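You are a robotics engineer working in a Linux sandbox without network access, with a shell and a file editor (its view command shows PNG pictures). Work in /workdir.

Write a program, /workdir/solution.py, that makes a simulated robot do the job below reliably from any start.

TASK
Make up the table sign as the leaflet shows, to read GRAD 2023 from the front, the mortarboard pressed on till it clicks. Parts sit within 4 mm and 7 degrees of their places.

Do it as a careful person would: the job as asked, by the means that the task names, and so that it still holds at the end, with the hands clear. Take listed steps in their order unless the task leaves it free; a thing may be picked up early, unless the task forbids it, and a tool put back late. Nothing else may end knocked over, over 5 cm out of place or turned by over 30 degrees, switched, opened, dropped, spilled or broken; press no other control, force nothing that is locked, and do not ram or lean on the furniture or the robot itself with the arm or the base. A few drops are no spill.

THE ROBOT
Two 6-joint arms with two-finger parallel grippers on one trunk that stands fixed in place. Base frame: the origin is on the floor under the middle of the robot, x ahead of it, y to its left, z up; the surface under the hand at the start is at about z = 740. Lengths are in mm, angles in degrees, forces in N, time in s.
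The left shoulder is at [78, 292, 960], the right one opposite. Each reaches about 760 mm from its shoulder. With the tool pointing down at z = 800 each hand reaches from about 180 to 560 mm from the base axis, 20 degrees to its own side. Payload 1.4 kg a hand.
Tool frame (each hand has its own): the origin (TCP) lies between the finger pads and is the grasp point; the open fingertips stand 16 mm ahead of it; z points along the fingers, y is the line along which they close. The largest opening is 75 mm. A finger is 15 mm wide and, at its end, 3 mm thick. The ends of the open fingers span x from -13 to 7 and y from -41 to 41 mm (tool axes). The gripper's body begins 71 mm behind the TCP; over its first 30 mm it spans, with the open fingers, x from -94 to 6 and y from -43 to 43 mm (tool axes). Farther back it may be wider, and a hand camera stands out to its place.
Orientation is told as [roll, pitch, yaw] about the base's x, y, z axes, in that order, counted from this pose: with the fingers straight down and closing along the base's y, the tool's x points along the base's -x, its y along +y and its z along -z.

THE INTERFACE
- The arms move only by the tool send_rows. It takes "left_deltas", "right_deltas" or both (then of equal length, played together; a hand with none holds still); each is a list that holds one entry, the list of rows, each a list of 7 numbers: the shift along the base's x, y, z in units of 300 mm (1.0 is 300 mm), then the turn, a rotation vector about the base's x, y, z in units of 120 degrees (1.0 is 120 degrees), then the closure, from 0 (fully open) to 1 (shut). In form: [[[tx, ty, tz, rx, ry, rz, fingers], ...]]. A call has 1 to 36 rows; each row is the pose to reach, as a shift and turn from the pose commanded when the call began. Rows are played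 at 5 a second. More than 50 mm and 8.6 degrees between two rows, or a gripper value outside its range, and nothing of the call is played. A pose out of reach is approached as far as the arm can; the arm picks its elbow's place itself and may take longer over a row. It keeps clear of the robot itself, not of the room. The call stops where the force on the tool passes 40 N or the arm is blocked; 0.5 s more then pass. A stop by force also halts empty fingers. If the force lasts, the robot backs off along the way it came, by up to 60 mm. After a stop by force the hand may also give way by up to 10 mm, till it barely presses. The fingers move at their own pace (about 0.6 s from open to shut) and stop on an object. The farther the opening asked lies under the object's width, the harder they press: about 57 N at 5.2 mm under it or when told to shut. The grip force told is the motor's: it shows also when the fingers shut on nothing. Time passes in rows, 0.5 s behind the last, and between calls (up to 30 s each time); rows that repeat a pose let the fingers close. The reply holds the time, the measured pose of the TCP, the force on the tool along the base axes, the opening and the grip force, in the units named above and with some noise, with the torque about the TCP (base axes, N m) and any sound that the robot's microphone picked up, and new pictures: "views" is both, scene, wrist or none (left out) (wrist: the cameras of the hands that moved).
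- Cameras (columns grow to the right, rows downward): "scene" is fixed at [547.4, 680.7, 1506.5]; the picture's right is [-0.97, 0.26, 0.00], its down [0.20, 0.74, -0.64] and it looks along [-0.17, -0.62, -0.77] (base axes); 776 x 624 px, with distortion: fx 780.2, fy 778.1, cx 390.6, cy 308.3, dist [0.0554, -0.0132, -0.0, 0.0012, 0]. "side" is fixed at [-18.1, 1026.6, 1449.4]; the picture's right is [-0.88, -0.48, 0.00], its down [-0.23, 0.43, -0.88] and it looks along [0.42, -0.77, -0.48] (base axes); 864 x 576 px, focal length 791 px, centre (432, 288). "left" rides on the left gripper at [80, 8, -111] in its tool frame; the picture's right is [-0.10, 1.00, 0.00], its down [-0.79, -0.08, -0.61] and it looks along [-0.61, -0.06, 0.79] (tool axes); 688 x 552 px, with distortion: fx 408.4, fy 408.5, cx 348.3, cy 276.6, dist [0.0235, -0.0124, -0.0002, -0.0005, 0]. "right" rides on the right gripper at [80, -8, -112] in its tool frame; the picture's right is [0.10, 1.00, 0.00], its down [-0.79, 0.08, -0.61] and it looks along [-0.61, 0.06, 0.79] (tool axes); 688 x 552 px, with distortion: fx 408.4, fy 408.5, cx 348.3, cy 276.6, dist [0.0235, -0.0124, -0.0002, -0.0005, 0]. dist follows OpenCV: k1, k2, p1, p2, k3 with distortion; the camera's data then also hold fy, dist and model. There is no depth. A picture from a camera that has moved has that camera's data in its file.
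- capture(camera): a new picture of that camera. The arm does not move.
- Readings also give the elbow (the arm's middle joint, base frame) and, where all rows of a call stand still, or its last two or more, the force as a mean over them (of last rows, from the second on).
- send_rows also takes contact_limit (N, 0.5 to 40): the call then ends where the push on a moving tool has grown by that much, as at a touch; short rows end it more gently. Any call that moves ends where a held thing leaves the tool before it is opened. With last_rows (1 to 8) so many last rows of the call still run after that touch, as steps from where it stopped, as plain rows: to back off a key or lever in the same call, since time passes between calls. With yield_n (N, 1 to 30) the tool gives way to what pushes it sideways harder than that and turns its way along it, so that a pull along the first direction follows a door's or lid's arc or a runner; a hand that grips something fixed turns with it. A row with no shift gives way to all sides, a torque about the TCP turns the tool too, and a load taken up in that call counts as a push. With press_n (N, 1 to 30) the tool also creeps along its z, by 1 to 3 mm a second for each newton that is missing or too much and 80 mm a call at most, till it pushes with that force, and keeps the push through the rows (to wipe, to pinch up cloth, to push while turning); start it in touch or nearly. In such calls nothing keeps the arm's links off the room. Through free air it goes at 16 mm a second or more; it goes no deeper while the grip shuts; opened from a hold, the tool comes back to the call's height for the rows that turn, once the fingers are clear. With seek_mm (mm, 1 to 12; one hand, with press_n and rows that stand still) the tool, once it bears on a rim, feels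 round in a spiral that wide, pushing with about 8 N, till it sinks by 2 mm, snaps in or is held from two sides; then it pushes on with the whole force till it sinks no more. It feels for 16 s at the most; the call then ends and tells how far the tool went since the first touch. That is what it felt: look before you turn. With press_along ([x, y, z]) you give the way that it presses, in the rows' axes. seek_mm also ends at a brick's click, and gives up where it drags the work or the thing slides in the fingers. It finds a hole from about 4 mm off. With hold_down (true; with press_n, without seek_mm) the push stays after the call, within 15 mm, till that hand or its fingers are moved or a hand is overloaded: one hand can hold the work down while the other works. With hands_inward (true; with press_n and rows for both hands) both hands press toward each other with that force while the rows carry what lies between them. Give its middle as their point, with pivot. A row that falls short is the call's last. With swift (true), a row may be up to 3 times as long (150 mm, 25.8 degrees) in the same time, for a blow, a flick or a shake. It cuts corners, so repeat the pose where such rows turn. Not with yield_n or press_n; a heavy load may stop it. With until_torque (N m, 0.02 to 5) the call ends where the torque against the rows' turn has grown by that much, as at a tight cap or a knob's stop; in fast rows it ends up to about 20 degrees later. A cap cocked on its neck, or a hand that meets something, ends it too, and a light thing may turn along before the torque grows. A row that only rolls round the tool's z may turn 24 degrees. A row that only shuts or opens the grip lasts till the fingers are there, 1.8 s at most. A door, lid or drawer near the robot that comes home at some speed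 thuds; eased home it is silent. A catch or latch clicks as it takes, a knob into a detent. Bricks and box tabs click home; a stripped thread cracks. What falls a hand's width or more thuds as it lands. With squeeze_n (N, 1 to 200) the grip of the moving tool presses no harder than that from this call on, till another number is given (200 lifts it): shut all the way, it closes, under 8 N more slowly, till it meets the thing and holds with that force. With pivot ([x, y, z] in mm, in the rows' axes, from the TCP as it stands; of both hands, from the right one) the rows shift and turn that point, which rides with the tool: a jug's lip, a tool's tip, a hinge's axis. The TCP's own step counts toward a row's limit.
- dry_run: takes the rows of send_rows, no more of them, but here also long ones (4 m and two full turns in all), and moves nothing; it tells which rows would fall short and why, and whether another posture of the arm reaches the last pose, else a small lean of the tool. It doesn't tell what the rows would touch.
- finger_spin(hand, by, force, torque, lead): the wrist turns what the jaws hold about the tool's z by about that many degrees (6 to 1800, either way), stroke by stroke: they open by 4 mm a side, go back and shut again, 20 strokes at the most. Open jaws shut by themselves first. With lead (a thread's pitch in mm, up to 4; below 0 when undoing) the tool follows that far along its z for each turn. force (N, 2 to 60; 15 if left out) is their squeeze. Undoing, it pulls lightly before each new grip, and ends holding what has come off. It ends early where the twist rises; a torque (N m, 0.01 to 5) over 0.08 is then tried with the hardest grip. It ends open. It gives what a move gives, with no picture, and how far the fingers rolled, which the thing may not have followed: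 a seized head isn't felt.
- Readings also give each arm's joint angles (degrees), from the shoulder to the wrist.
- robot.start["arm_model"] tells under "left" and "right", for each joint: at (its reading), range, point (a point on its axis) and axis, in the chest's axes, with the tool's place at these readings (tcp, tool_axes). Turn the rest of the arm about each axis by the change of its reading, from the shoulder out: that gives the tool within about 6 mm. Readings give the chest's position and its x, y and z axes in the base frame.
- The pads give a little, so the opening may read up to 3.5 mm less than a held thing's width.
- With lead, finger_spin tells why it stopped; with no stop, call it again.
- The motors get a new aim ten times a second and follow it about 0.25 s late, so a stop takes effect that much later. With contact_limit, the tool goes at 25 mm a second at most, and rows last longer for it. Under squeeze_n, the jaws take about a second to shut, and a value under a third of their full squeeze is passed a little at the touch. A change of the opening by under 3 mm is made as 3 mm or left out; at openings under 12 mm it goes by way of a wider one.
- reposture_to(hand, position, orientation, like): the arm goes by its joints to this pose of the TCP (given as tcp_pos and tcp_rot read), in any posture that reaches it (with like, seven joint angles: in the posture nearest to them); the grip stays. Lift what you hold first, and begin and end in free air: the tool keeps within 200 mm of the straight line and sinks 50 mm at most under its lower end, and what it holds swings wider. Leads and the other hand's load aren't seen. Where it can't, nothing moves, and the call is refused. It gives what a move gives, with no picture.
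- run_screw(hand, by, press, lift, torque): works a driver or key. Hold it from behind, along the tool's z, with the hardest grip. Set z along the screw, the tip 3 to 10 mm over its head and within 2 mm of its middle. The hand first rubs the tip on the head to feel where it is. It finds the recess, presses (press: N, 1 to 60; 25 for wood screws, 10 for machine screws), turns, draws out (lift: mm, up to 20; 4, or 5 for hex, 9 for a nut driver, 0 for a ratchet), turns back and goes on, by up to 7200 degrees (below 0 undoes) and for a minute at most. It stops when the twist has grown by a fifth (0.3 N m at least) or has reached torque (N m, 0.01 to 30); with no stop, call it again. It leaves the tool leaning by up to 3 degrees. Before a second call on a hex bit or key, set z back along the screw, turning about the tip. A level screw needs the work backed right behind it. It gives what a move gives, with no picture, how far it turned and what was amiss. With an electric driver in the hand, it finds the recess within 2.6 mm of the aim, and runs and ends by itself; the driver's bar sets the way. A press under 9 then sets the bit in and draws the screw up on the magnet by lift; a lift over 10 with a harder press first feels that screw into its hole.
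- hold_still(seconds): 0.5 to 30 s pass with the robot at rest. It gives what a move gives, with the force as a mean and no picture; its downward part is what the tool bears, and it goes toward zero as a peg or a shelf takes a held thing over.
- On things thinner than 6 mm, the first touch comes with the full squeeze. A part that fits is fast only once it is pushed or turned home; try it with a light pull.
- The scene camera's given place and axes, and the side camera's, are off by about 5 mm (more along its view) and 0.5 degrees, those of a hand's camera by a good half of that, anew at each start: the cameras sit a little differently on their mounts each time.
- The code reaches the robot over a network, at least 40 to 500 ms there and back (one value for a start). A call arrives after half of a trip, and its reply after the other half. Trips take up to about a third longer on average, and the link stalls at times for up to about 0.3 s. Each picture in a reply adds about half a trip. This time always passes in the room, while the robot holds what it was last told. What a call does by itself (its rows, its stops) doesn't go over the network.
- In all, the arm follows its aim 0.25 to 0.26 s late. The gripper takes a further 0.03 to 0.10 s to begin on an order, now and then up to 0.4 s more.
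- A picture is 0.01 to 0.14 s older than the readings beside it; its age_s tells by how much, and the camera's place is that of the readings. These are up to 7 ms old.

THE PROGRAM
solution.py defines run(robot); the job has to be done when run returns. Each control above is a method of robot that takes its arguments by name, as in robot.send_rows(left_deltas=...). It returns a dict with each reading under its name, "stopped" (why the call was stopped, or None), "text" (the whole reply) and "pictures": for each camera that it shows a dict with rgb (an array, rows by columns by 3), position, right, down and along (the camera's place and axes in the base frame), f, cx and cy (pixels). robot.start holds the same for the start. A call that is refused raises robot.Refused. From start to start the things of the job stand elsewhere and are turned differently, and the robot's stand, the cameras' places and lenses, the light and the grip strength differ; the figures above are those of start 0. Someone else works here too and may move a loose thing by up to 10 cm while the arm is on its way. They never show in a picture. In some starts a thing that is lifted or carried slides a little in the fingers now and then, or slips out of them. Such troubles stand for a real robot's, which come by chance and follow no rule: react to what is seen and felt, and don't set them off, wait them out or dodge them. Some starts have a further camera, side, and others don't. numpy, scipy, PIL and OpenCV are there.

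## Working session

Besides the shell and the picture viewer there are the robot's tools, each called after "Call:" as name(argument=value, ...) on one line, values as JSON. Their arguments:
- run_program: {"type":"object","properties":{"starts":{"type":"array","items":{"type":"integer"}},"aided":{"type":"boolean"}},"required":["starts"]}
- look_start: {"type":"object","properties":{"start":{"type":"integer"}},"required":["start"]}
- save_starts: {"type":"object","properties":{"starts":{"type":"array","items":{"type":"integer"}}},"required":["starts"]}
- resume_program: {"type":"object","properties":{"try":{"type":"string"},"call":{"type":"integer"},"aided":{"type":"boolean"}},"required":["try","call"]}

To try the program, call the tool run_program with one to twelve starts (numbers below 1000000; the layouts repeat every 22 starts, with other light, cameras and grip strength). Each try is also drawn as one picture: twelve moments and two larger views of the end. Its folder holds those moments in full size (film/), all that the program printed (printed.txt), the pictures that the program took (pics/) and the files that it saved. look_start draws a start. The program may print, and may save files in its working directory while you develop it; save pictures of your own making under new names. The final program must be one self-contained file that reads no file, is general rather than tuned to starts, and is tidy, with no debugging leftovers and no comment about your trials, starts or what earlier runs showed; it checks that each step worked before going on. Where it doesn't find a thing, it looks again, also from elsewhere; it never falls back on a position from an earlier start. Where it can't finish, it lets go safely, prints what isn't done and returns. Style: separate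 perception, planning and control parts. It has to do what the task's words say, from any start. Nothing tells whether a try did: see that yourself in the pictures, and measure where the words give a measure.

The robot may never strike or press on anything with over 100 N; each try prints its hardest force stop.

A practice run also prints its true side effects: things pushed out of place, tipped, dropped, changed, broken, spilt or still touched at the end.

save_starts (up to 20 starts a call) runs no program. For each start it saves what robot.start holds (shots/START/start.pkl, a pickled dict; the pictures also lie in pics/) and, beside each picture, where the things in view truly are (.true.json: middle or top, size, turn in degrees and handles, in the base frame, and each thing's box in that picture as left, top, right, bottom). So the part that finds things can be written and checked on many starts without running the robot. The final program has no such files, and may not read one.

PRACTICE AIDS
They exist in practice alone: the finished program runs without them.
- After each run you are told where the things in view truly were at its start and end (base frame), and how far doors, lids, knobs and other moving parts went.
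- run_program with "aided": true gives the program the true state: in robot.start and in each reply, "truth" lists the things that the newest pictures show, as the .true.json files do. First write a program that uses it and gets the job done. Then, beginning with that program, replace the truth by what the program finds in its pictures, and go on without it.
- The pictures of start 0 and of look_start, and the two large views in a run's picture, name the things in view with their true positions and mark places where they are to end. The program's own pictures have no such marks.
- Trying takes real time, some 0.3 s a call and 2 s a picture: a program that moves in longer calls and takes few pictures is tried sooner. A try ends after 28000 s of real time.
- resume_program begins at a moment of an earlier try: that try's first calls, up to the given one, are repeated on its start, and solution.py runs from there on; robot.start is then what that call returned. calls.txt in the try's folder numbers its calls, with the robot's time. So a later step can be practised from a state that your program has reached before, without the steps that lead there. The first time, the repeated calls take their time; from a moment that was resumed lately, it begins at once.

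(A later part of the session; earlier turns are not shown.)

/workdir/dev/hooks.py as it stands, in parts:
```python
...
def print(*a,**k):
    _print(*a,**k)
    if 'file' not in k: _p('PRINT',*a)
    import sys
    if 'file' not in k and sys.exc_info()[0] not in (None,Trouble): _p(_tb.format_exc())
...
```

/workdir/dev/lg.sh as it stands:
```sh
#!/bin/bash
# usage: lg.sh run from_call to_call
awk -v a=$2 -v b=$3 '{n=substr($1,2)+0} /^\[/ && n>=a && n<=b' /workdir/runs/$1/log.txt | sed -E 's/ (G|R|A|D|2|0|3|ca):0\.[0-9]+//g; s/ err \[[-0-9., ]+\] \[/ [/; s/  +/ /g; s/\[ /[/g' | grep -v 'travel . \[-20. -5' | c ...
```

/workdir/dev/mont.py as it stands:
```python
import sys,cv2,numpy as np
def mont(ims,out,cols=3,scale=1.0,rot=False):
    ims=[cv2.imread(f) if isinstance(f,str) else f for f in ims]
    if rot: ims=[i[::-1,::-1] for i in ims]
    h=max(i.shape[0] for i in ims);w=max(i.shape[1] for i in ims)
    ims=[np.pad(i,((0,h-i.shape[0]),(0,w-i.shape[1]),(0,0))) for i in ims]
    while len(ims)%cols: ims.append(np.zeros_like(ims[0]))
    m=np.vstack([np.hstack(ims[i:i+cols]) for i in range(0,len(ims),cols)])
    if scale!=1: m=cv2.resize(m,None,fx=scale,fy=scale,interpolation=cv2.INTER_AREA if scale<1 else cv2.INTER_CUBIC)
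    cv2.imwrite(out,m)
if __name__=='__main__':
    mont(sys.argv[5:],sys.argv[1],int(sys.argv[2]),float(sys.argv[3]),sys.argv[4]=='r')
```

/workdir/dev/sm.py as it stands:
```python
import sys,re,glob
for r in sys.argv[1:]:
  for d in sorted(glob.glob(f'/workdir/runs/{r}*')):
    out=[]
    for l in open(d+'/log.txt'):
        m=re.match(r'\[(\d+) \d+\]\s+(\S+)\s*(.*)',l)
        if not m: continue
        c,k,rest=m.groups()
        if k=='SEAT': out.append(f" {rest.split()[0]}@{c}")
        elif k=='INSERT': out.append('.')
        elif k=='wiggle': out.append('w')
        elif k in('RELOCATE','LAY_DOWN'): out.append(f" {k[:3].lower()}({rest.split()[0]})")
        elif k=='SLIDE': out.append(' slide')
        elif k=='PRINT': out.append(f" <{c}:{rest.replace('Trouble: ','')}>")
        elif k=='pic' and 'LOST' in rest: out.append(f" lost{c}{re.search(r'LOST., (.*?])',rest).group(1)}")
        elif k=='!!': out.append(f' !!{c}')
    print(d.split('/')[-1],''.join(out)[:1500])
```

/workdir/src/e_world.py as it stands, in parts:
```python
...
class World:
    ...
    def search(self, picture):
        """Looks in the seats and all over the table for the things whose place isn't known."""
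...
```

Call:
run_program(starts=[263,264,265,266,267,268,269,270,271,272,273,274])

```text
start 263: the program ran to its end; ended at 900 s after 524 calls; force stops 0; side effects: none; picture: runs/037_start263/film.png
truly, at the start (base frame, mm): sign plinth middle [582.0, -107.0, 779.0], turned -65.0 degrees; g-shaped letter middle [552.0, -450.0, 748.0], turned -87.0 degrees; r-shaped letter middle [549.0, 103.0, 748.0], turned -77.0 degrees; a-shaped letter middle [646.0, -320.0, 748.0], turned -77.0 degrees; d-shaped letter middle [563.0, 199.0, 748.0], turned -93.0 degrees; two-shaped numeral middle [535.0, -328.0, 748.0], turned -128.0 degrees; zero-shaped numeral middle [350.0, 181.0, 748.0], turned -64.0 degrees; two-shaped numeral middle [437.0, 100.0, 748.0], turned -92.0 degrees; three-shaped numeral middle [324.0, -279.0, 748.0], turned -71.0 degrees; mortarboard middle [358.0, -72.0, 751.0], turned -108.0 degrees
truly, at the end (base frame, mm): sign plinth middle [379.0, 100.0, 779.0], turned -46.0 degrees; g-shaped letter middle [332.0, 192.0, 846.0], turned -46.0 degrees; r-shaped letter middle [378.0, 144.0, 846.0], turned -46.0 degrees; a-shaped letter middle [423.0, 97.0, 846.0], turned -46.0 degrees; d-shaped letter middle [469.0, 49.0, 846.0], turned -46.0 degrees; two-shaped numeral middle [282.0, 158.0, 781.0], turned -46.0 degrees; zero-shaped numeral middle [316.0, 121.0, 781.0], turned -46.0 degrees; two-shaped numeral middle [351.0, 85.0, 781.0], turned -46.0 degrees; three-shaped numeral middle [385.0, 49.0, 781.0], turned -46.0 degrees; mortarboard middle [423.0, -2.0, 791.0], turned -46.0 degrees
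The sign is made up.
calls 524 pics 207 clock 899 cpu 96

start 264: the program ran to its end; ended at 940 s after 511 calls; force stops 0; side effects: none; picture: runs/037_start264/film.png
truly, at the start (base frame, mm): sign plinth middle [482.0, 68.0, 779.0], turned -13.0 degrees; g-shaped letter middle [670.0, -337.0, 748.0], turned -71.0 degrees; r-shaped letter middle [591.0, 206.0, 748.0], turned -89.0 degrees; a-shaped letter middle [563.0, -223.0, 748.0], turned -84.0 degrees; d-shaped letter middle [630.0, 310.0, 748.0], turned -104.0 degrees; two-shaped numeral middle [574.0, -154.0, 748.0], turned -87.0 degrees; zero-shaped numeral middle [441.0, 313.0, 748.0], turned -62.0 degrees; two-shaped numeral middle [471.0, 231.0, 748.0], turned -109.0 degrees; three-shaped numeral middle [358.0, -300.0, 748.0], turned -63.0 degrees; mortarboard middle [516.0, -76.0, 751.0], turned 167.0 degrees
truly, at the end (base frame, mm): sign plinth middle [359.0, 45.0, 779.0], turned 47.0 degrees; g-shaped letter middle [269.0, -7.0, 846.0], turned 47.0 degrees; r-shaped letter middle [315.0, 41.0, 846.0], turned 47.0 degrees; a-shaped letter middle [359.0, 90.0, 846.0], turned 47.0 degrees; d-shaped letter middle [404.0, 138.0, 846.0], turned 47.0 degrees; two-shaped numeral middle [375.0, 18.0, 781.0], turned 47.0 degrees; zero-shaped numeral middle [341.0, -18.0, 781.0], turned 48.0 degrees; two-shaped numeral middle [307.0, -55.0, 781.0], turned 48.0 degrees; three-shaped numeral middle [409.0, 55.0, 781.0], turned 47.0 degrees; mortarboard middle [457.0, 96.0, 791.0], turned 47.0 degrees
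The sign is made up.
calls 511 pics 208 clock 939 cpu 84

start 265: the program ran to its end; ended at 1174 s after 583 calls; force stops 0; side effects: none; picture: runs/037_start265/film.png
truly, at the start (base frame, mm): sign plinth middle [450.0, -1.0, 779.0], turned 180.0 degrees; g-shaped letter middle [576.0, -414.0, 748.0], turned -90.0 degrees; r-shaped letter middle [584.0, 134.0, 748.0], turned -79.0 degrees; a-shaped letter middle [624.0, -264.0, 748.0], turned -104.0 degrees; d-shaped letter middle [701.0, 173.0, 748.0], turned -101.0 degrees; two-shaped numeral middle [509.0, -206.0, 748.0], turned -89.0 degrees; zero-shaped numeral middle [480.0, 217.0, 748.0], turned -76.0 degrees; two-shaped numeral middle [583.0, 229.0, 748.0], turned -124.0 degrees; three-shaped numeral middle [380.0, -248.0, 748.0], turned -88.0 degrees; mortarboard middle [392.0, -150.0, 751.0], turned -138.0 degrees
truly, at the end (base frame, mm): sign plinth middle [345.0, 93.0, 779.0], turned 122.0 degrees; g-shaped letter middle [371.0, -7.0, 846.0], turned 121.0 degrees; r-shaped letter middle [337.0, 49.0, 846.0], turned 122.0 degrees; a-shaped letter middle [302.0, 105.0, 846.0], turned 122.0 degrees; d-shaped letter middle [267.0, 162.0, 846.0], turned 122.0 degrees; two-shaped numeral middle [375.0, 101.0, 781.0], turned 121.0 degrees; zero-shaped numeral middle [401.0, 59.0, 781.0], turned 123.0 degrees; two-shaped numeral middle [428.0, 16.0, 781.0], turned 122.0 degrees; three-shaped numeral middle [349.0, 144.0, 781.0], turned 122.0 degrees; mortarboard middle [322.0, 202.0, 791.0], turned 122.0 degrees
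Trouble: the 2 slipped from the left hand
Trouble: the 2 isn't where it was
Trouble: the 2 isn't where it was
Trouble: the 2 had to be drawn into the open
Trouble: the 2 had to be drawn into the open
Trouble: the 2 isn't where it was
The sign is made up.
calls 583 pics 247 clock 1173 cpu 124

start 266: the program ran to its end; ended at 927 s after 511 calls; force stops 0; side effects: none; picture: runs/037_start266/film.png
truly, at the start (base frame, mm): sign plinth middle [516.0, 48.0, 779.0], turned -89.0 degrees; g-shaped letter middle [605.0, -293.0, 748.0], turned -122.0 degrees; r-shaped letter middle [562.0, 271.0, 748.0], turned -97.0 degrees; a-shaped letter middle [610.0, -167.0, 748.0], turned -49.0 degrees; d-shaped letter middle [577.0, 398.0, 748.0], turned -114.0 degrees; two-shaped numeral middle [399.0, -189.0, 748.0], turned -112.0 degrees; zero-shaped numeral middle [435.0, 334.0, 748.0], turned -103.0 degrees; two-shaped numeral middle [388.0, 223.0, 748.0], turned -123.0 degrees; three-shaped numeral middle [487.0, -186.0, 748.0], turned -75.0 degrees; mortarboard middle [390.0, -44.0, 751.0], turned 177.0 degrees
truly, at the end (base frame, mm): sign plinth middle [348.0, 10.0, 779.0], turned -69.0 degrees; g-shaped letter middle [341.0, 113.0, 846.0], turned -69.0 degrees; r-shaped letter middle [364.0, 51.0, 846.0], turned -69.0 degrees; a-shaped letter middle [388.0, -10.0, 846.0], turned -69.0 degrees; d-shaped letter middle [412.0, -72.0, 846.0], turned -68.0 degrees; two-shaped numeral middle [281.0, 101.0, 781.0], turned -68.0 degrees; zero-shaped numeral middle [299.0, 54.0, 781.0], turned -69.0 degrees; two-shaped numeral middle [317.0, 8.0, 781.0], turned -69.0 degrees; three-shaped numeral middle [335.0, -39.0, 781.0], turned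 -69.0 degrees; mortarboard middle [350.0, -101.0, 791.0], turned -68.0 degrees
The sign is made up.
calls 511 pics 210 clock 926 cpu 101

start 267: the program ran to its end; ended at 1049 s after 556 calls; force stops 0; side effects: none; picture: runs/037_start267/film.png
truly, at the start (base frame, mm): sign plinth middle [525.0, -116.0, 779.0], turned -172.0 degrees; g-shaped letter middle [551.0, -508.0, 748.0], turned -66.0 degrees; r-shaped letter middle [659.0, 42.0, 748.0], turned -65.0 degrees; a-shaped letter middle [487.0, -261.0, 748.0], turned -109.0 degrees; d-shaped letter middle [628.0, 180.0, 748.0], turned -76.0 degrees; two-shaped numeral middle [405.0, -352.0, 748.0], turned -134.0 degrees; zero-shaped numeral middle [555.0, 93.0, 748.0], turned -82.0 degrees; two-shaped numeral middle [406.0, 70.0, 748.0], turned -70.0 degrees; three-shaped numeral middle [546.0, -409.0, 748.0], turned -87.0 degrees; mortarboard middle [289.0, -209.0, 751.0], turned -69.0 degrees
truly, at the end (base frame, mm): sign plinth middle [361.0, -32.0, 779.0], turned 128.0 degrees; g-shaped letter middle [399.0, -128.0, 846.0], turned 128.0 degrees; r-shaped letter middle [358.0, -77.0, 846.0], turned 128.0 degrees; a-shaped letter middle [317.0, -24.0, 846.0], turned 128.0 degrees; d-shaped letter middle [277.0, 28.0, 846.0], turned 128.0 degrees; two-shaped numeral middle [390.0, -20.0, 781.0], turned 128.0 degrees; zero-shaped numeral middle [421.0, -59.0, 781.0], turned 128.0 degrees; two-shaped numeral middle [452.0, -99.0, 781.0], turned 128.0 degrees; three-shaped numeral middle [360.0, 19.0, 781.0], turned 128.0 degrees; mortarboard middle [327.0, 73.0, 791.0], turned 128.0 degrees
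Trouble: the R has slid in the fingers
Trouble: the D isn't where it was
Trouble: the D had to be drawn into the open
Trouble: the cap isn't where it was
The sign is made up.
calls 556 pics 233 clock 1048 cpu 97

start 268: the program ran to its end; ended at 808 s after 433 calls; force stops 0; side effects: none; picture: runs/037_start268/film.png
truly, at the start (base frame, mm): sign plinth middle [372.0, -19.0, 779.0], turned -152.0 degrees; g-shaped letter middle [577.0, -365.0, 748.0], turned -94.0 degrees; r-shaped letter middle [626.0, 141.0, 748.0], turned -81.0 degrees; a-shaped letter middle [568.0, -265.0, 748.0], turned -89.0 degrees; d-shaped letter middle [621.0, 262.0, 748.0], turned -105.0 degrees; two-shaped numeral middle [546.0, -187.0, 748.0], turned -83.0 degrees; zero-shaped numeral middle [512.0, 269.0, 748.0], turned -111.0 degrees; two-shaped numeral middle [413.0, 164.0, 748.0], turned -89.0 degrees; three-shaped numeral middle [452.0, -252.0, 748.0], turned -102.0 degrees; mortarboard middle [329.0, -245.0, 751.0], turned -15.0 degrees
truly, at the end (base frame, mm): sign plinth middle [374.0, 1.0, 779.0], turned -172.0 degrees; g-shaped letter middle [476.0, -15.0, 846.0], turned -173.0 degrees; r-shaped letter middle [411.0, -24.0, 846.0], turned -172.0 degrees; a-shaped letter middle [345.0, -33.0, 846.0], turned -172.0 degrees; d-shaped letter middle [280.0, -42.0, 846.0], turned -172.0 degrees; two-shaped numeral middle [478.0, 46.0, 781.0], turned -172.0 degrees; zero-shaped numeral middle [428.0, 39.0, 781.0], turned -172.0 degrees; two-shaped numeral middle [379.0, 32.0, 781.0], turned -172.0 degrees; three-shaped numeral middle [329.0, 25.0, 781.0], turned -172.0 degrees; mortarboard middle [266.0, 24.0, 791.0], turned -172.0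 degrees
Trouble: the 0 isn't where it was
The sign is made up.
calls 433 pics 184 clock 807 cpu 78

start 269: the program ran to its end; ended at 1057 s after 593 calls; force stops 0; side effects: none; picture: runs/037_start269/film.png
truly, at the start (base frame, mm): sign plinth middle [474.0, 8.0, 779.0], turned 170.0 degrees; g-shaped letter middle [711.0, -365.0, 748.0], turned -97.0 degrees; r-shaped letter middle [548.0, 169.0, 748.0], turned -98.0 degrees; a-shaped letter middle [558.0, -301.0, 748.0], turned -73.0 degrees; d-shaped letter middle [627.0, 288.0, 748.0], turned -116.0 degrees; two-shaped numeral middle [390.0, -209.0, 748.0], turned -91.0 degrees; zero-shaped numeral middle [329.0, 215.0, 748.0], turned -97.0 degrees; two-shaped numeral middle [409.0, 155.0, 748.0], turned -82.0 degrees; three-shaped numeral middle [513.0, -404.0, 748.0], turned -45.0 degrees; mortarboard middle [337.0, -140.0, 751.0], turned -95.0 degrees
truly, at the end (base frame, mm): sign plinth middle [353.0, -94.0, 779.0], turned 131.0 degrees; g-shaped letter middle [395.0, -189.0, 846.0], turned 131.0 degrees; r-shaped letter middle [352.0, -138.0, 846.0], turned 131.0 degrees; a-shaped letter middle [309.0, -88.0, 846.0], turned 131.0 degrees; d-shaped letter middle [266.0, -38.0, 846.0], turned 131.0 degrees; two-shaped numeral middle [382.0, -81.0, 781.0], turned 131.0 degrees; zero-shaped numeral middle [415.0, -119.0, 781.0], turned 131.0 degrees; two-shaped numeral middle [447.0, -157.0, 781.0], turned 131.0 degrees; three-shaped numeral middle [349.0, -43.0, 781.0], turned 130.0 degrees; mortarboard middle [314.0, 10.0, 791.0], turned 131.0 degrees
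Trouble: the right hand is held up
Trouble: the plinth isn't where it was
Trouble: the plinth isn't where it was
Trouble: the G slipped from the right hand
Trouble: the 2 has slid in the fingers
Trouble: the 3 slipped from the right hand
The sign is made up.
calls 593 pics 240 clock 1057 cpu 117

start 270: the program ran to its end; ended at 793 s after 439 calls; force stops 0; side effects: none; picture: runs/037_start270/film.png
truly, at the start (base frame, mm): sign plinth middle [400.0, -64.0, 779.0], turned 9.0 degrees; g-shaped letter middle [615.0, -472.0, 748.0], turned -126.0 degrees; r-shaped letter middle [619.0, 21.0, 748.0], turned -110.0 degrees; a-shaped letter middle [521.0, -270.0, 748.0], turned -102.0 degrees; d-shaped letter middle [553.0, 190.0, 748.0], turned -63.0 degrees; two-shaped numeral middle [354.0, -309.0, 748.0], turned -70.0 degrees; zero-shaped numeral middle [336.0, 90.0, 748.0], turned -86.0 degrees; two-shaped numeral middle [507.0, 100.0, 748.0], turned -74.0 degrees; three-shaped numeral middle [428.0, -440.0, 748.0], turned -60.0 degrees; mortarboard middle [419.0, -206.0, 751.0], turned -25.0 degrees
truly, at the end (base frame, mm): sign plinth middle [400.0, -63.0, 779.0], turned 9.0 degrees; g-shaped letter middle [298.0, -49.0, 846.0], turned 8.0 degrees; r-shaped letter middle [363.0, -39.0, 846.0], turned 9.0 degrees; a-shaped letter middle [428.0, -29.0, 846.0], turned 9.0 degrees; d-shaped letter middle [494.0, -19.0, 846.0], turned 9.0 degrees; two-shaped numeral middle [396.0, -94.0, 781.0], turned 8.0 degrees; zero-shaped numeral middle [347.0, -102.0, 781.0], turned 9.0 degrees; two-shaped numeral middle [297.0, -110.0, 781.0], turned 9.0 degrees; three-shaped numeral middle [446.0, -87.0, 781.0], turned 9.0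 degrees; mortarboard middle [509.0, -86.0, 791.0], turned 9.0 degrees
The sign is made up.
calls 439 pics 179 clock 792 cpu 80

start 271: the program ran to its end; ended at 805 s after 474 calls; force stops 0; side effects: none; picture: runs/037_start271/film.png
truly, at the start (base frame, mm): sign plinth middle [440.0, -111.0, 779.0], turned 171.0 degrees; g-shaped letter middle [590.0, -515.0, 748.0], turned -119.0 degrees; r-shaped letter middle [567.0, 63.0, 748.0], turned -62.0 degrees; a-shaped letter middle [570.0, -263.0, 748.0], turned -100.0 degrees; d-shaped letter middle [611.0, 168.0, 748.0], turned -68.0 degrees; two-shaped numeral middle [563.0, -434.0, 748.0], turned -86.0 degrees; zero-shaped numeral middle [482.0, 153.0, 748.0], turned -79.0 degrees; two-shaped numeral middle [405.0, 66.0, 748.0], turned -123.0 degrees; three-shaped numeral middle [478.0, -475.0, 748.0], turned -85.0 degrees; mortarboard middle [356.0, -292.0, 751.0], turned -114.0 degrees
truly, at the end (base frame, mm): sign plinth middle [440.0, -111.0, 779.0], turned 171.0 degrees; g-shaped letter middle [532.0, -157.0, 846.0], turned 171.0 degrees; r-shaped letter middle [467.0, -146.0, 846.0], turned 171.0 degrees; a-shaped letter middle [402.0, -136.0, 846.0], turned 171.0 degrees; d-shaped letter middle [337.0, -125.0, 846.0], turned 171.0 degrees; two-shaped numeral middle [453.0, -83.0, 781.0], turned 171.0 degrees; zero-shaped numeral middle [503.0, -91.0, 781.0], turned 171.0 degrees; two-shaped numeral middle [552.0, -99.0, 781.0], turned 171.0 degrees; three-shaped numeral middle [404.0, -75.0, 781.0], turned 171.0 degrees; mortarboard middle [343.0, -57.0, 791.0], turned 171.0 degrees
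The sign is made up.
calls 474 pics 192 clock 804 cpu 73

start 272: the program ran to its end; ended at 856 s after 500 calls; force stops 0; side effects: none; picture: runs/037_start272/film.png
truly, at the start (base frame, mm): sign plinth middle [647.0, -50.0, 779.0], turned -82.0 degrees; g-shaped letter middle [668.0, -362.0, 748.0], turned -102.0 degrees; r-shaped letter middle [484.0, 33.0, 748.0], turned -118.0 degrees; a-shaped letter middle [610.0, -259.0, 748.0], turned -86.0 degrees; d-shaped letter middle [592.0, 295.0, 748.0], turned -86.0 degrees; two-shaped numeral middle [318.0, -182.0, 748.0], turned -68.0 degrees; zero-shaped numeral middle [553.0, 227.0, 748.0], turned -101.0 degrees; two-shaped numeral middle [407.0, 139.0, 748.0], turned -122.0 degrees; three-shaped numeral middle [491.0, -315.0, 748.0], turned -77.0 degrees; mortarboard middle [461.0, -162.0, 751.0], turned -120.0 degrees
truly, at the end (base frame, mm): sign plinth middle [344.0, 34.0, 779.0], turned -66.0 degrees; g-shaped letter middle [331.0, 137.0, 846.0], turned -66.0 degrees; r-shaped letter middle [358.0, 77.0, 846.0], turned -66.0 degrees; a-shaped letter middle [385.0, 16.0, 846.0], turned -66.0 degrees; d-shaped letter middle [411.0, -44.0, 846.0], turned -66.0 degrees; two-shaped numeral middle [273.0, 122.0, 781.0], turned -66.0 degrees; zero-shaped numeral middle [293.0, 76.0, 781.0], turned -66.0 degrees; two-shaped numeral middle [313.0, 30.0, 781.0], turned -66.0 degrees; three-shaped numeral middle [333.0, -15.0, 781.0], turned -66.0 degrees; mortarboard middle [351.0, -76.0, 791.0], turned -66.0 degrees
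The sign is made up.
calls 500 pics 193 clock 856 cpu 88

start 273: the program ran to its end; ended at 783 s after 472 calls; force stops 0; side effects: none; picture: runs/037_start273/film.png
truly, at the start (base frame, mm): sign plinth middle [572.0, -80.0, 779.0], turned -93.0 degrees; g-shaped letter middle [589.0, -406.0, 748.0], turned -128.0 degrees; r-shaped letter middle [629.0, 156.0, 748.0], turned -97.0 degrees; a-shaped letter middle [565.0, -311.0, 748.0], turned -92.0 degrees; d-shaped letter middle [584.0, 256.0, 748.0], turned -100.0 degrees; two-shaped numeral middle [329.0, -236.0, 748.0], turned -76.0 degrees; zero-shaped numeral middle [467.0, 241.0, 748.0], turned -75.0 degrees; two-shaped numeral middle [479.0, 167.0, 748.0], turned -92.0 degrees; three-shaped numeral middle [402.0, -310.0, 748.0], turned -83.0 degrees; mortarboard middle [424.0, -169.0, 751.0], turned -11.0 degrees
truly, at the end (base frame, mm): sign plinth middle [364.0, -26.0, 779.0], turned -75.0 degrees; g-shaped letter middle [367.0, 77.0, 846.0], turned -75.0 degrees; r-shaped letter middle [384.0, 13.0, 846.0], turned -75.0 degrees; a-shaped letter middle [401.0, -51.0, 846.0], turned -76.0 degrees; d-shaped letter middle [418.0, -114.0, 846.0], turned -75.0 degrees; two-shaped numeral middle [306.0, 71.0, 781.0], turned -76.0 degrees; zero-shaped numeral middle [319.0, 23.0, 781.0], turned -75.0 degrees; two-shaped numeral middle [332.0, -25.0, 781.0], turned -75.0 degrees; three-shaped numeral middle [345.0, -74.0, 781.0], turned -75.0 degrees; mortarboard middle [354.0, -137.0, 791.0], turned -76.0 degrees
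Trouble: the R slipped from the left hand
The sign is made up.
calls 472 pics 190 clock 782 cpu 86

start 274: the program ran to its end; ended at 796 s after 480 calls; force stops 0; side effects: none; picture: runs/037_start274/film.png
truly, at the start (base frame, mm): sign plinth middle [449.0, -90.0, 779.0], turned 175.0 degrees; g-shaped letter middle [598.0, -482.0, 748.0], turned -75.0 degrees; r-shaped letter middle [651.0, 70.0, 748.0], turned -79.0 degrees; a-shaped letter middle [660.0, -280.0, 748.0], turned -53.0 degrees; d-shaped letter middle [660.0, 161.0, 748.0], turned -87.0 degrees; two-shaped numeral middle [347.0, -262.0, 748.0], turned -108.0 degrees; zero-shaped numeral middle [547.0, 185.0, 748.0], turned -78.0 degrees; two-shaped numeral middle [399.0, 59.0, 748.0], turned -82.0 degrees; three-shaped numeral middle [466.0, -365.0, 748.0], turned -113.0 degrees; mortarboard middle [474.0, -257.0, 751.0], turned 59.0 degrees
truly, at the end (base frame, mm): sign plinth middle [449.0, -90.0, 779.0], turned 175.0 degrees; g-shaped letter middle [545.0, -129.0, 846.0], turned 175.0 degrees; r-shaped letter middle [479.0, -123.0, 846.0], turned 175.0 degrees; a-shaped letter middle [414.0, -117.0, 846.0], turned 175.0 degrees; d-shaped letter middle [348.0, -111.0, 846.0], turned 175.0 degrees; two-shaped numeral middle [461.0, -61.0, 781.0], turned 175.0 degrees; zero-shaped numeral middle [511.0, -66.0, 781.0], turned 175.0 degrees; two-shaped numeral middle [560.0, -70.0, 781.0], turned 175.0 degrees; three-shaped numeral middle [411.0, -57.0, 781.0], turned 175.0 degrees; mortarboard middle [349.0, -43.0, 791.0], turned 175.0 degrees
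The sign is made up.
calls 480 pics 188 clock 795 cpu 65
```

```bash
cd /workdir && cp -r src /tmp/src_037; python3 dev/sm.py 037; dev/lg.sh 037_start269 0 70 190
```

```text
037_start263  slide rel(R) lay(R) rel(0) lay(0) rel(2) lay(2) G@99. R@142. A@189.w. rel(D) lay(D) D@264. 2@313. 0@363.w. 2@422. 3@470. cap@500. <524:The sign is made up.>
037_start264  slide G@52. R@98.w. A@163. D@207. 2@253. 0@295.w.w. 2@369. 3@413.w.w. rel(cap) lay(cap) cap@486. <511:The sign is made up.>
037_start265  slide G@52.w. R@111. A@156. D@200. !!230 <230:the 2 slipped from the left hand> rel(2) lay(2) rel(2) <260:the 2 isn't where it was> rel(2) lost267['2'] <267:the 2 isn't where it was> rel(2) <286:the 2 had to be drawn into the open> rel(2) <303:the 2 had to be drawn into the open> <310:the 2 isn't where it was> 2@346. 0@389. 2@436. 3@485.w. rel(cap) lay(cap) cap@555. <583:The sign is made up.>
037_start266  slide rel(2) lay(2) rel(cap) lay(cap) G@96. R@141. A@194. D@240. 2@283. 0@328.w 2@373.w. 3@434.w.w. cap@484. <511:The sign is made up.>
037_start267  slide rel(2) lay(2) G@82.w. <127:the R has slid in the fingers> R@144. A@188.w <218:the D isn't where it was> rel(D) <234:the D had to be drawn into the open> D@262. 2@308. 0@351. 2@396.w 3@445. rel(cap) lay(cap) rel(cap) lay(cap) <502:the cap isn't where it was> rel(cap) lay(cap) cap@534. <556:The sign is made up.>
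037_start268  slide G@49. R@96. A@143. D@190. 2@232.w lost255['0'] <255:the 0 isn't where it was> 0@283. 2@333. 3@379. cap@407. <433:The sign is made up.>
037_start269  slide rel(2) lay(2) <27:the right hand is held up> rel(cap) lay(cap) <50:the plinth isn't where it was> slide <61:the plinth isn't where it was> slide !!106 <106:the G slipped from the right hand> G@155. R@205. A@252. D@300. <336:the 2 has slid in the fingers> 2@355.w. 0@408.w.w. 2@478. !!506 <506:the 3 slipped from the right hand> 3@539. cap@566. <593:The sign is made up.>
037_start270  G@31. rel(R) lay(R) R@98. A@146.w D@193. 2@240. 0@281. 2@326.w 3@379.w cap@413. <439:The sign is made up.>
037_start271  rel(G) lay(G) G@54.w R@103. A@152.w D@201. 2@244. 0@291. 2@339. 3@399.w rel(cap) lay(cap) cap@450. <474:The sign is made up.>
037_start272  slide rel(R) lay(R) rel(2) lay(2) rel(cap) lay(cap) G@112. R@159. A@213. D@259. 2@305. 0@351. 2@398. 3@443. cap@475. <500:The sign is made up.>
037_start273  slide rel(cap) lay(cap) G@67. !!102 <102:the R slipped from the left hand> R@135. A@182. D@229. 2@277. 0@319. 2@363. 3@405. cap@444. <472:The sign is made up.>
037_start274  rel(G) lay(G) G@51.w. R@112.w. A@173.w. D@238. 2@283. 0@328. 2@372.w 3@423.w cap@454. <480:The sign is made up.>
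[0 0] leaflet (array([640. , 9.4]), np.float64(-0.7999999999999998))
[0 0] pic 1 scene ('NEW', ['G', 'R', 'D', '2', '0', '2', '3', 'cap']) 3.5s
[0 0] confirm R True
[0 0] pic 2 left ('NEW', ['A']) 1.4s
[0 0] pic 3 right 0.6s
[0 0] SURVEY
[5 14] pic 4 scene 0.4s
[6 14] pic 5 left 0.5s
[7 14] pic 6 right ('NEW', ['plinth']) 0.5s
[7 14] GLANCE left plinth
[8 20] travel l [38. 38. 68. 49. 108. -61.] [509. 58.8 946.2]
[9 20] pic 7 left 0.4s
[10 20] pic 8 scene 0.3s
[11 26] MOVE_PLINTH 
[11 26] SLIDE goal [350. -80.]@110 clear [6, 8] left y[40, 30, 64]z[-0.71, -0.0, -0.71]c-1o75 m28
[11 26] RELOCATE 2 6 goal [350. -80.]@110 clear [6, 8] left y[40, 30, 64]z[-0.71, -0.0, -0.71]c-1o75 m28
[11 26] COME_DOWN 2 right x[0, -4, 8]z[0.0, 0.94, 0.34]c-1o58 m19
[12 33] travel r [18. 16. 127. 21. 98. 17.] [361.7 -204.7 816. ]
[13 33] pic 9 scene 0.3s
[14 33] pic 10 right 2*:0.84 pl:0.56 2[390.7 -205.3 747.9]@-91 0.2s
[14 33] confirm 2 True
[15 36] glide r 35.1 err [-0.6 2.5 0.7 0.1 -0.1 0.2] F [-0.1 0.8 2.3] w 58.0
[16 36] pic 11 right 2*:0.82 pl:0.66 2[390.8 -205.3 747.8]@-91 0.2s
[17 37] glide r 2.6 err [0. -0.9 -0.4 0.1 0. 0.2] F [-0.1 1.2 1.3] w 58.0
[18 39] glide r 19.6 err [0.8 -1.2 -0.1 0. -0.1 -0.2] F [0. -0.1 1.8] w 58.0
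[19 40] grip r 36.0 35.3 True moved [-0.1 -0.1 -0.3 -0. -0.1 -0. ]
[20 42] glide r 55.0 err [-2.2 -0.6 -1. -0.2 0.3 0.2] F [0.4 -0.9 -0.9] w 35.3
[21 42] pic 12 right 2*:0.83 pl:0.58 2held[-2.1 0.2 3.3 0.3 -0.7 -0.6] 0.2s
[21 42] LAY_DOWN 2 6 goal [350. -80.]@110 clear [6, 8] left y[40, 30, 64]z[-0.71, -0.0, -0.71]c-1o75 m28
[22 46] travel r [10. 1. 143. 36. 111. 79.] [269.1 -272.6 820.3]
[23 48] glide r 55.8 err [-1.6 6. 5.7 2. 0.4 0.1] F [-2.8 0.2 9.8] w 35.0
[24 50] glide r 8.4 err [-1.4 5.8 5.6 1.8 0.4 0.1] F [-2.9 1. 13.8] w 35.0
[25 51] glide r 8.2 err [-1.2 5.7 5.5 1.7 0.5 0.5] F [-2.8 1.3 13.4] w 35.0
[26 53] glide r 8.0 err [-1.7 5.7 5.2 1.7 0.5 0.4] F [-1.3 1.6 13. ] w 35.0
[27 54] glide r 7.9 err [-1.3 5.8 5.3 1.7 0.5 0.4] F [-1.5 1.6 14.6] w 35.0
[27 54] PRINT Trouble: the right hand is held up
[30 58] glide r 55.0 err [-1.5 0.2 -0.4 -0. 0.3 0.2] F [0.2 -0.5 -0.6] w 45.9
[31 58] pic 13 right 2*:0.86 2[277.4 -294.5 748.1]@-160 0.1s
[31 58] RELOCATE cap 8 goal [350. -80.]@110 clear [6, 8] left y[40, 30, 64]z[-0.71, -0.0, -0.71]c-1o75 m28
[32 62] COME_DOWN cap right x[0, 0, 16]z[-0.0, -0.0, -1.0]c+0o75 m30
[33 66] travel r [26. 31. 103. 50. 92. 29.] [342.4 -141.3 820.6]
[34 66] pic 14 scene 0.2s
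[35 66] pic 15 right ca*:0.85 cap[341.7 -140.4 752.1]@-96 0.1s
[36 69] glide r 34.3 err [-0.3 -0.2 -0. -0.1 0.3 -0.1] F [0.7 -0.8 0.9] w 75.0
[37 69] pic 16 right ca*:0.87 cap[341.8 -140.4 752.1]@-96 0.1s
[38 71] glide r 19.7 err [0. 0.3 -1.2 -0. -0. 0. ] F [0.3 -1.7 -0.1] w 75.0
[39 72] grip r 54.0 53.0 True moved [-0.7 -0.2 -0.3 0. 0.1 0.1]
[40 74] glide r 55.0 err [-1.9 -0.6 -2.6 -0.2 0.4 0. ] F [0.2 -0.3 -0.7] w 53.0
[41 74] pic 17 right ca*:0.86 capheld[0.6 -0.1 0.3 0.1 0. -0. ] 0.2s
[41 74] LAY_DOWN cap 8 goal [350. -80.]@110 clear [6, 8] left y[40, 30, 64]z[-0.71, -0.0, -0.71]c-1o75 m28
[42 79] travel r [3. 28. 109. 48. 92. -88.] [401.8 -328.2 822.6]
[43 81] glide r 56.8 err [0.4 -0.8 0.9 0. -0. 0.1] F [-0.8 0.5 1.2] w 53.0
[45 85] glide r 55.0 err [-0.6 -0.1 -1.1 -0. 0.3 0.1] F [0.5 -0.3 -1. ] w 75.0
[46 85] pic 18 right ca*:0.92 cap[400.5 -329.9 751.8]@0 0.2s
[47 89] COME_DOWN plinth left y[40, 30, 64]z[-0.71, -0.0, -0.71]c-1o75 m28
[48 94] travel l [41. 43. 81. 17. 111. 21.] [510.3 -27.4 865.2]
[49 94] pic 19 scene 0.3s
[50 94] pic 20 left | MISS plinth[560. -7.1 777.3]@170 0.3s
[50 94] PRINT Trouble: the plinth isn't where it was
[50 94] SURVEY
[52 101] pic 21 scene 0.6s
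[53 101] pic 22 left 0.5s
[54 101] pic 23 right ('NEW', ['plinth']) 0.5s
[54 101] GLANCE left plinth
[55 107] travel l [36. 19. 94. 31. 96. -82.] [492.2 65.8 981.5]
[56 107] pic 24 left 0.3s
[57 107] pic 25 scene 0.3s
[58 113] MOVE_PLINTH 
[58 113] SLIDE goal [350. -80.]@110 clear [] left y[40, 30, 64]z[-0.71, -0.0, -0.71]c-1o75 m28
[58 113] COME_DOWN plinth left y[40, 30, 64]z[-0.71, -0.0, -0.71]c-1o75 m28
[59 121] travel l [40. 44. 79. 17. 111. 21.] [516.2 -25.8 865.3]
[60 121] pic 26 scene 0.3s
[61 121] pic 27 left | MISS plinth[566.1 -5.5 777. ]@170 0.3s
[61 121] PRINT Trouble: the plinth isn't where it was
[61 121] SURVEY
[63 127] pic 28 scene 0.6s
[64 127] pic 29 left 0.4s
[65 127] pic 30 right 0.5s
[65 127] GLANCE left plinth
[66 133] travel l [20. 38. 83. 46. 67. 63.] [456.4 53.9 890.7]
[67 133] pic 31 left ('NEW', ['plinth']) 0.3s
[68 133] pic 32 scene pl:0.84 0.3s
[69 138] GLANCE right plinth
[70 143] travel r [51. 23. 88. 55. 106. -54.] [371.3 -31.7 947.8]
```

View /workdir/runs/037_start269/film.png

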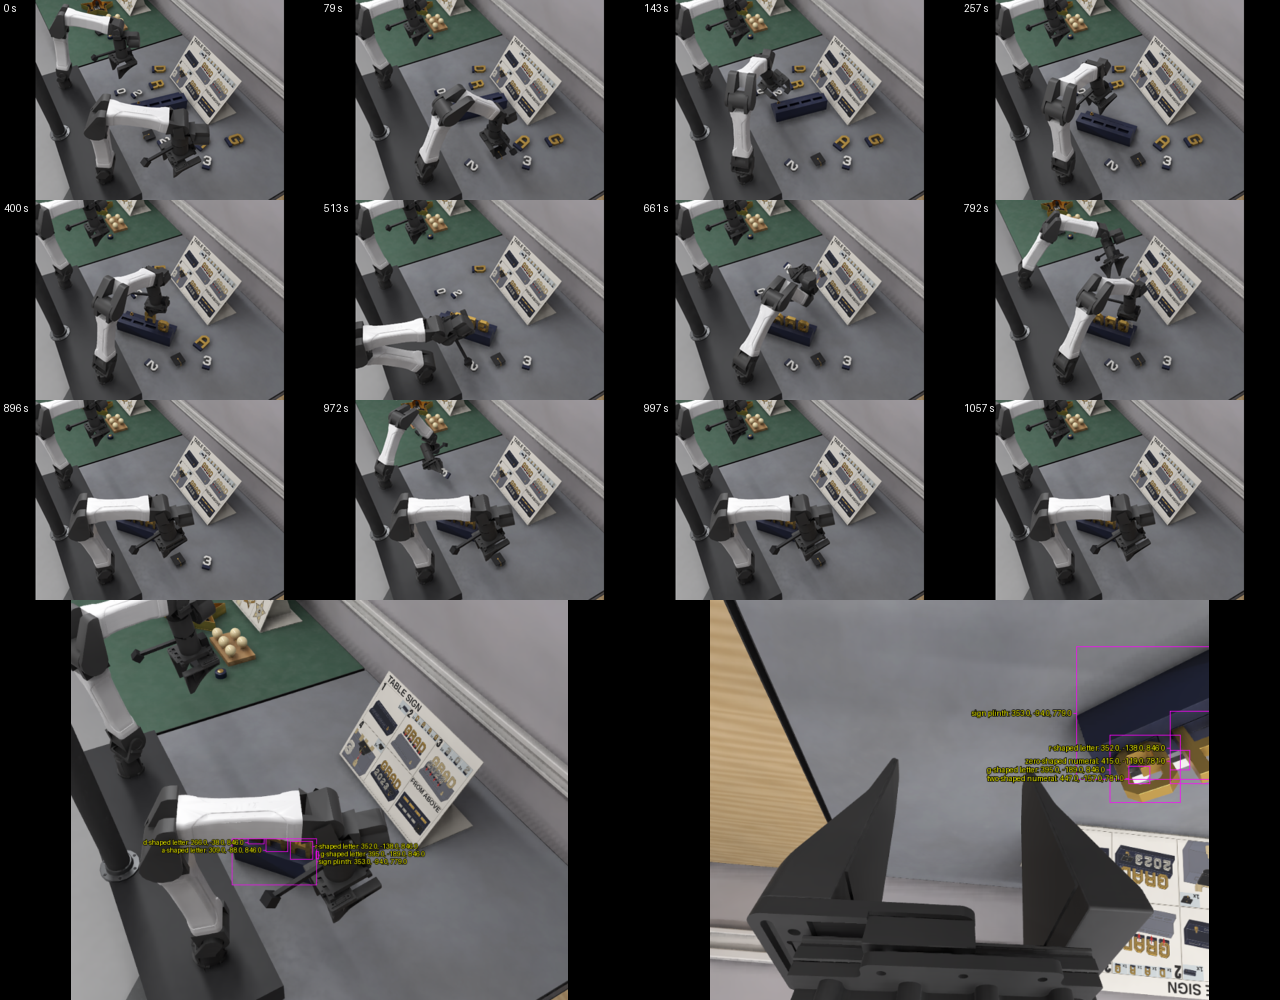

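```bash
cd /workdir && R=runs/037_start269; python3 dev/mont.py /tmp/m.png 3 0.6 n $R/o004*.jpg $R/o005*.jpg $R/o006*.jpg $R/o007*.jpg $R/o008*.jpg $R/o020*.jpg $R/o023*.jpg $R/o024*.jpg $R/o031*.jpg; grep -n "pic [4-8] " $R/log.txt | cut -c1-250
```

```text
9:[5 14]    pic 4 scene R:0.73 2:0.72 0:0.73 D:0.85 G:0.80 3:0.71 A:0.82     0.4s
10:[6 14]    pic 5 left 0:0.87 2:0.82 R:0.75 D:0.75     0.5s
11:[7 14]    pic 6 right 2:0.78 ca:0.68 3:0.71 A:0.81 G:0.70   ('NEW', ['plinth'])  0.5s
14:[9 20]    pic 7 left A:0.76 G:0.74     0.4s
15:[10 20]    pic 8 scene 2:0.71 0:0.71 A:0.82 3:0.69 G:0.82 R:0.58     0.3s
```

View /tmp/m.png

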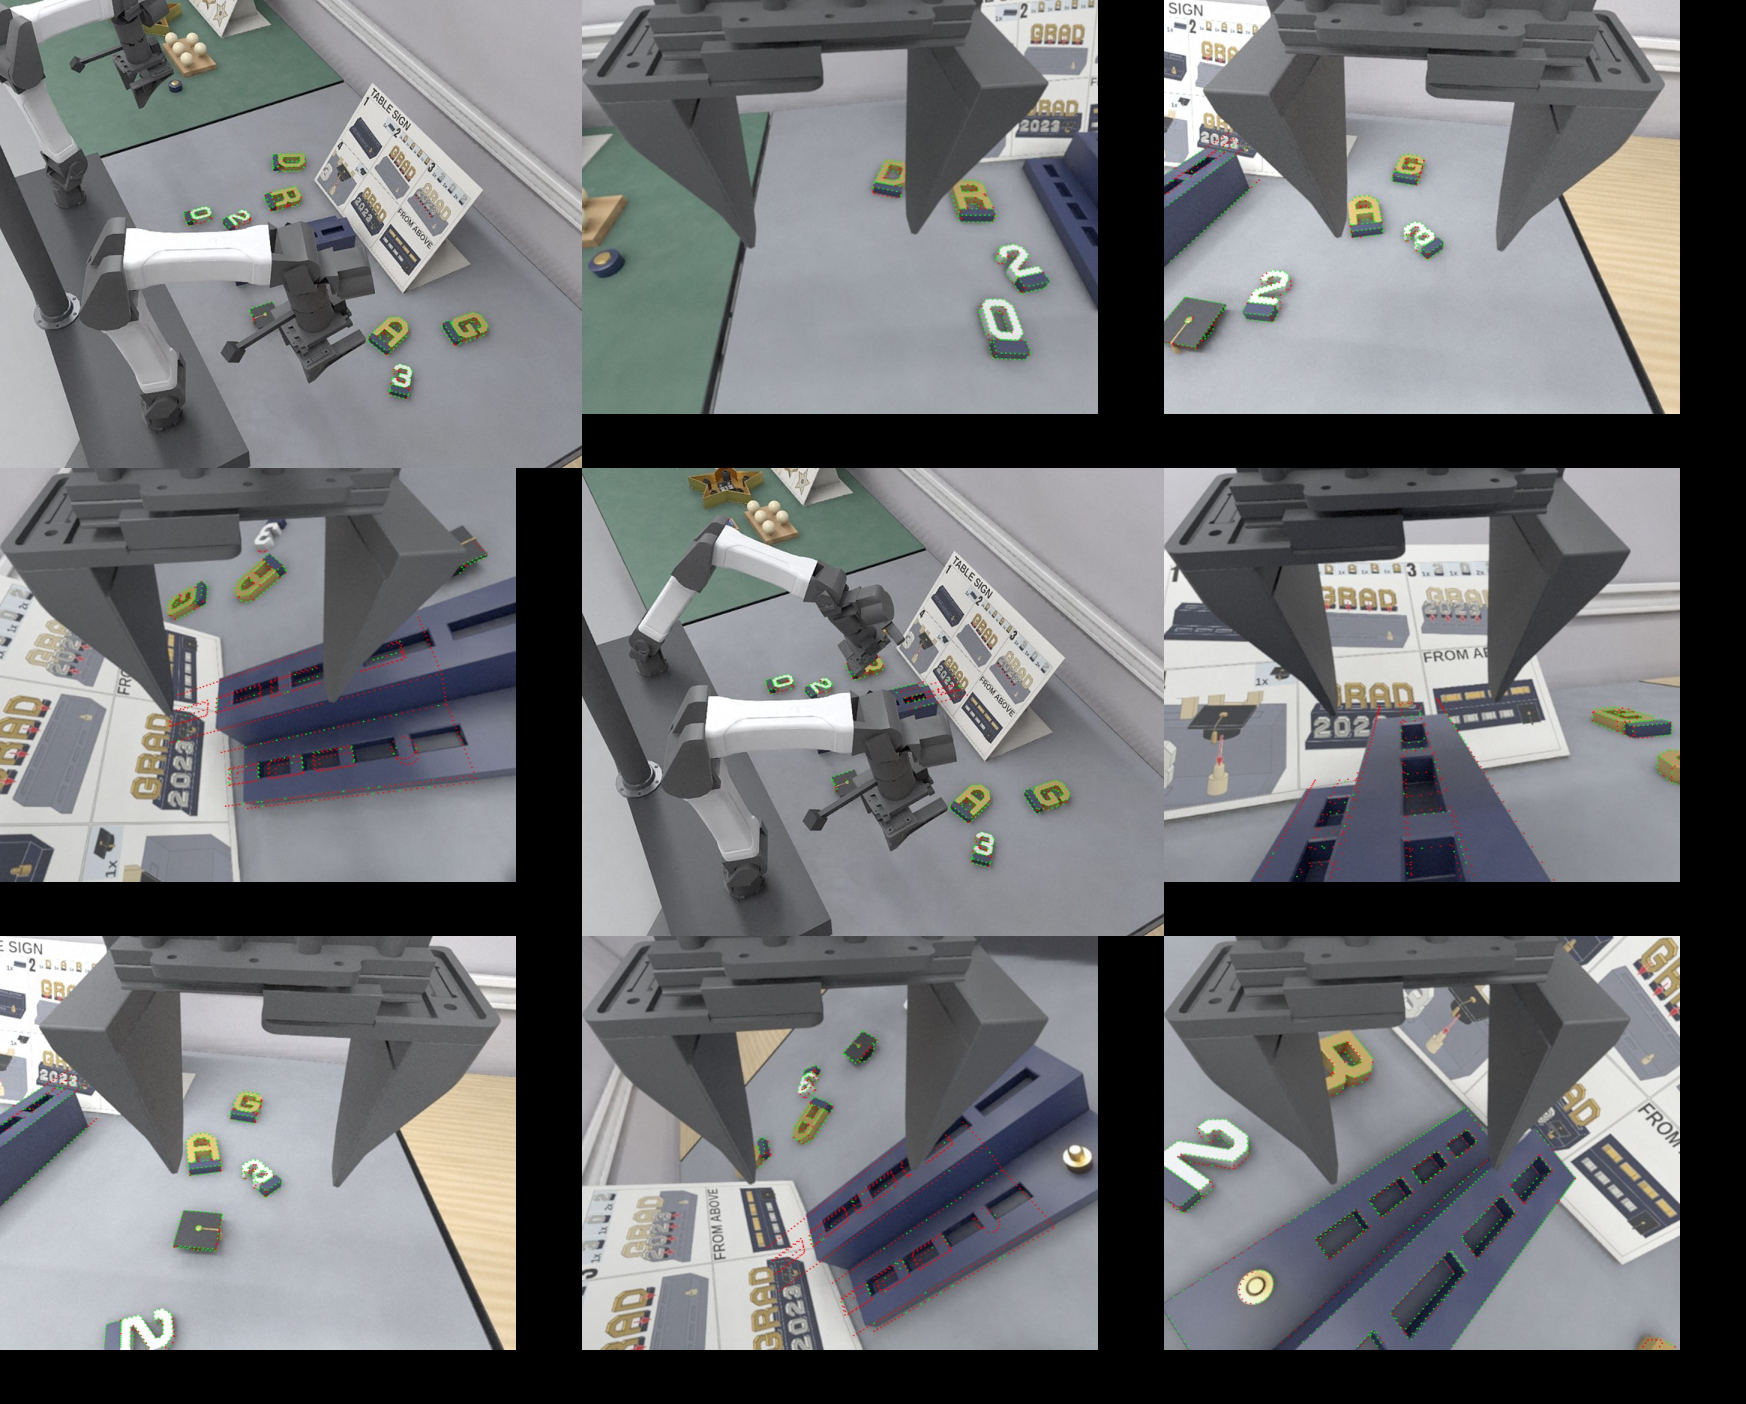

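```bash
cd /workdir && python3 - <<'EOF'
import glob,re
n=bad=0
for f in sorted(glob.glob('runs/0[23][0-9]_*/log.txt')):
    L=open(f).read().split('\n')
    for i,l in enumerate(L):
        if re.search(r'GLANCE \w+ plinth',l):
            for m in L[i+1:i+4]:
                if 'GLANCE' in m or 'COME' in m or 'PLINTH' in m or 'RELOC' in m: break
                if ' pic ' in m and 'scene' not in m:
                    n+=1
                    if 'pl:' not in m and 'plinth' not in m: bad+=1;print(f[5:18],m[:130])
                    break
print(n,bad)
EOF
```

```text
0 0
```

```bash
cd /workdir && python3 - <<'EOF'
import glob,re
n=bad=0
for f in sorted(glob.glob('runs/0[23][0-9]_*/log.txt')):
    L=open(f).read().split('\n')
    for i,l in enumerate(L):
        if re.search(r'GLANCE\s+\w+\s+plinth',l):
            for m in L[i+1:i+4]:
                if 'GLANCE' in m or 'COME' in m or 'PLINTH' in m or 'RELOC' in m: break
                if ' pic ' in m and 'scene' not in m:
                    n+=1
                    if 'pl:' not in m and 'plinth' not in m: bad+=1;print(f[5:18],m[:130])
                    break
print(n,bad)
EOF
grep -n GLANCE runs/037_start269/log.txt | head -3
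```

```text
031_start234/ [496 888]    pic 223 right      0.2s
031_start234/ [507 907]    pic 230 right      0.2s
031_start234/ [526 952]    pic 241 right      0.0s
031_start234/ [545 1000]    pic 252 left    ('NEW', ['cap'])  0.4s
031_start234/ [553 1019]    pic 256 right      0.2s
031_start234/ [574 1062]    pic 271 left      0.3s
031_start234/ [578 1074]    pic 273 right      0.1s
031_start234/ [582 1085]    pic 275 left      0.0s
031_start234/ [590 1106]    pic 279 right      0.0s
037_start266/ [9 22]    pic 7 left ca:0.79 2:0.70 3:0.70     0.5s
037_start266/ [13 33]    pic 9 right 0:0.65 D:0.76 ca:0.78     0.9s
037_start269/ [9 20]    pic 7 left A:0.76 G:0.74     0.4s
037_start269/ [56 107]    pic 24 left A:0.73 ca:0.72 3:0.62     0.3s
037_start269/ [114 225]    pic 50 left      0.8s
037_start269/ [118 235]    pic 52 right D:0.86 R:0.81     0.5s
55 15
12:[7 14] GLANCE left  plinth
70:[54 101] GLANCE left  plinth
87:[65 127] GLANCE left  plinth
```

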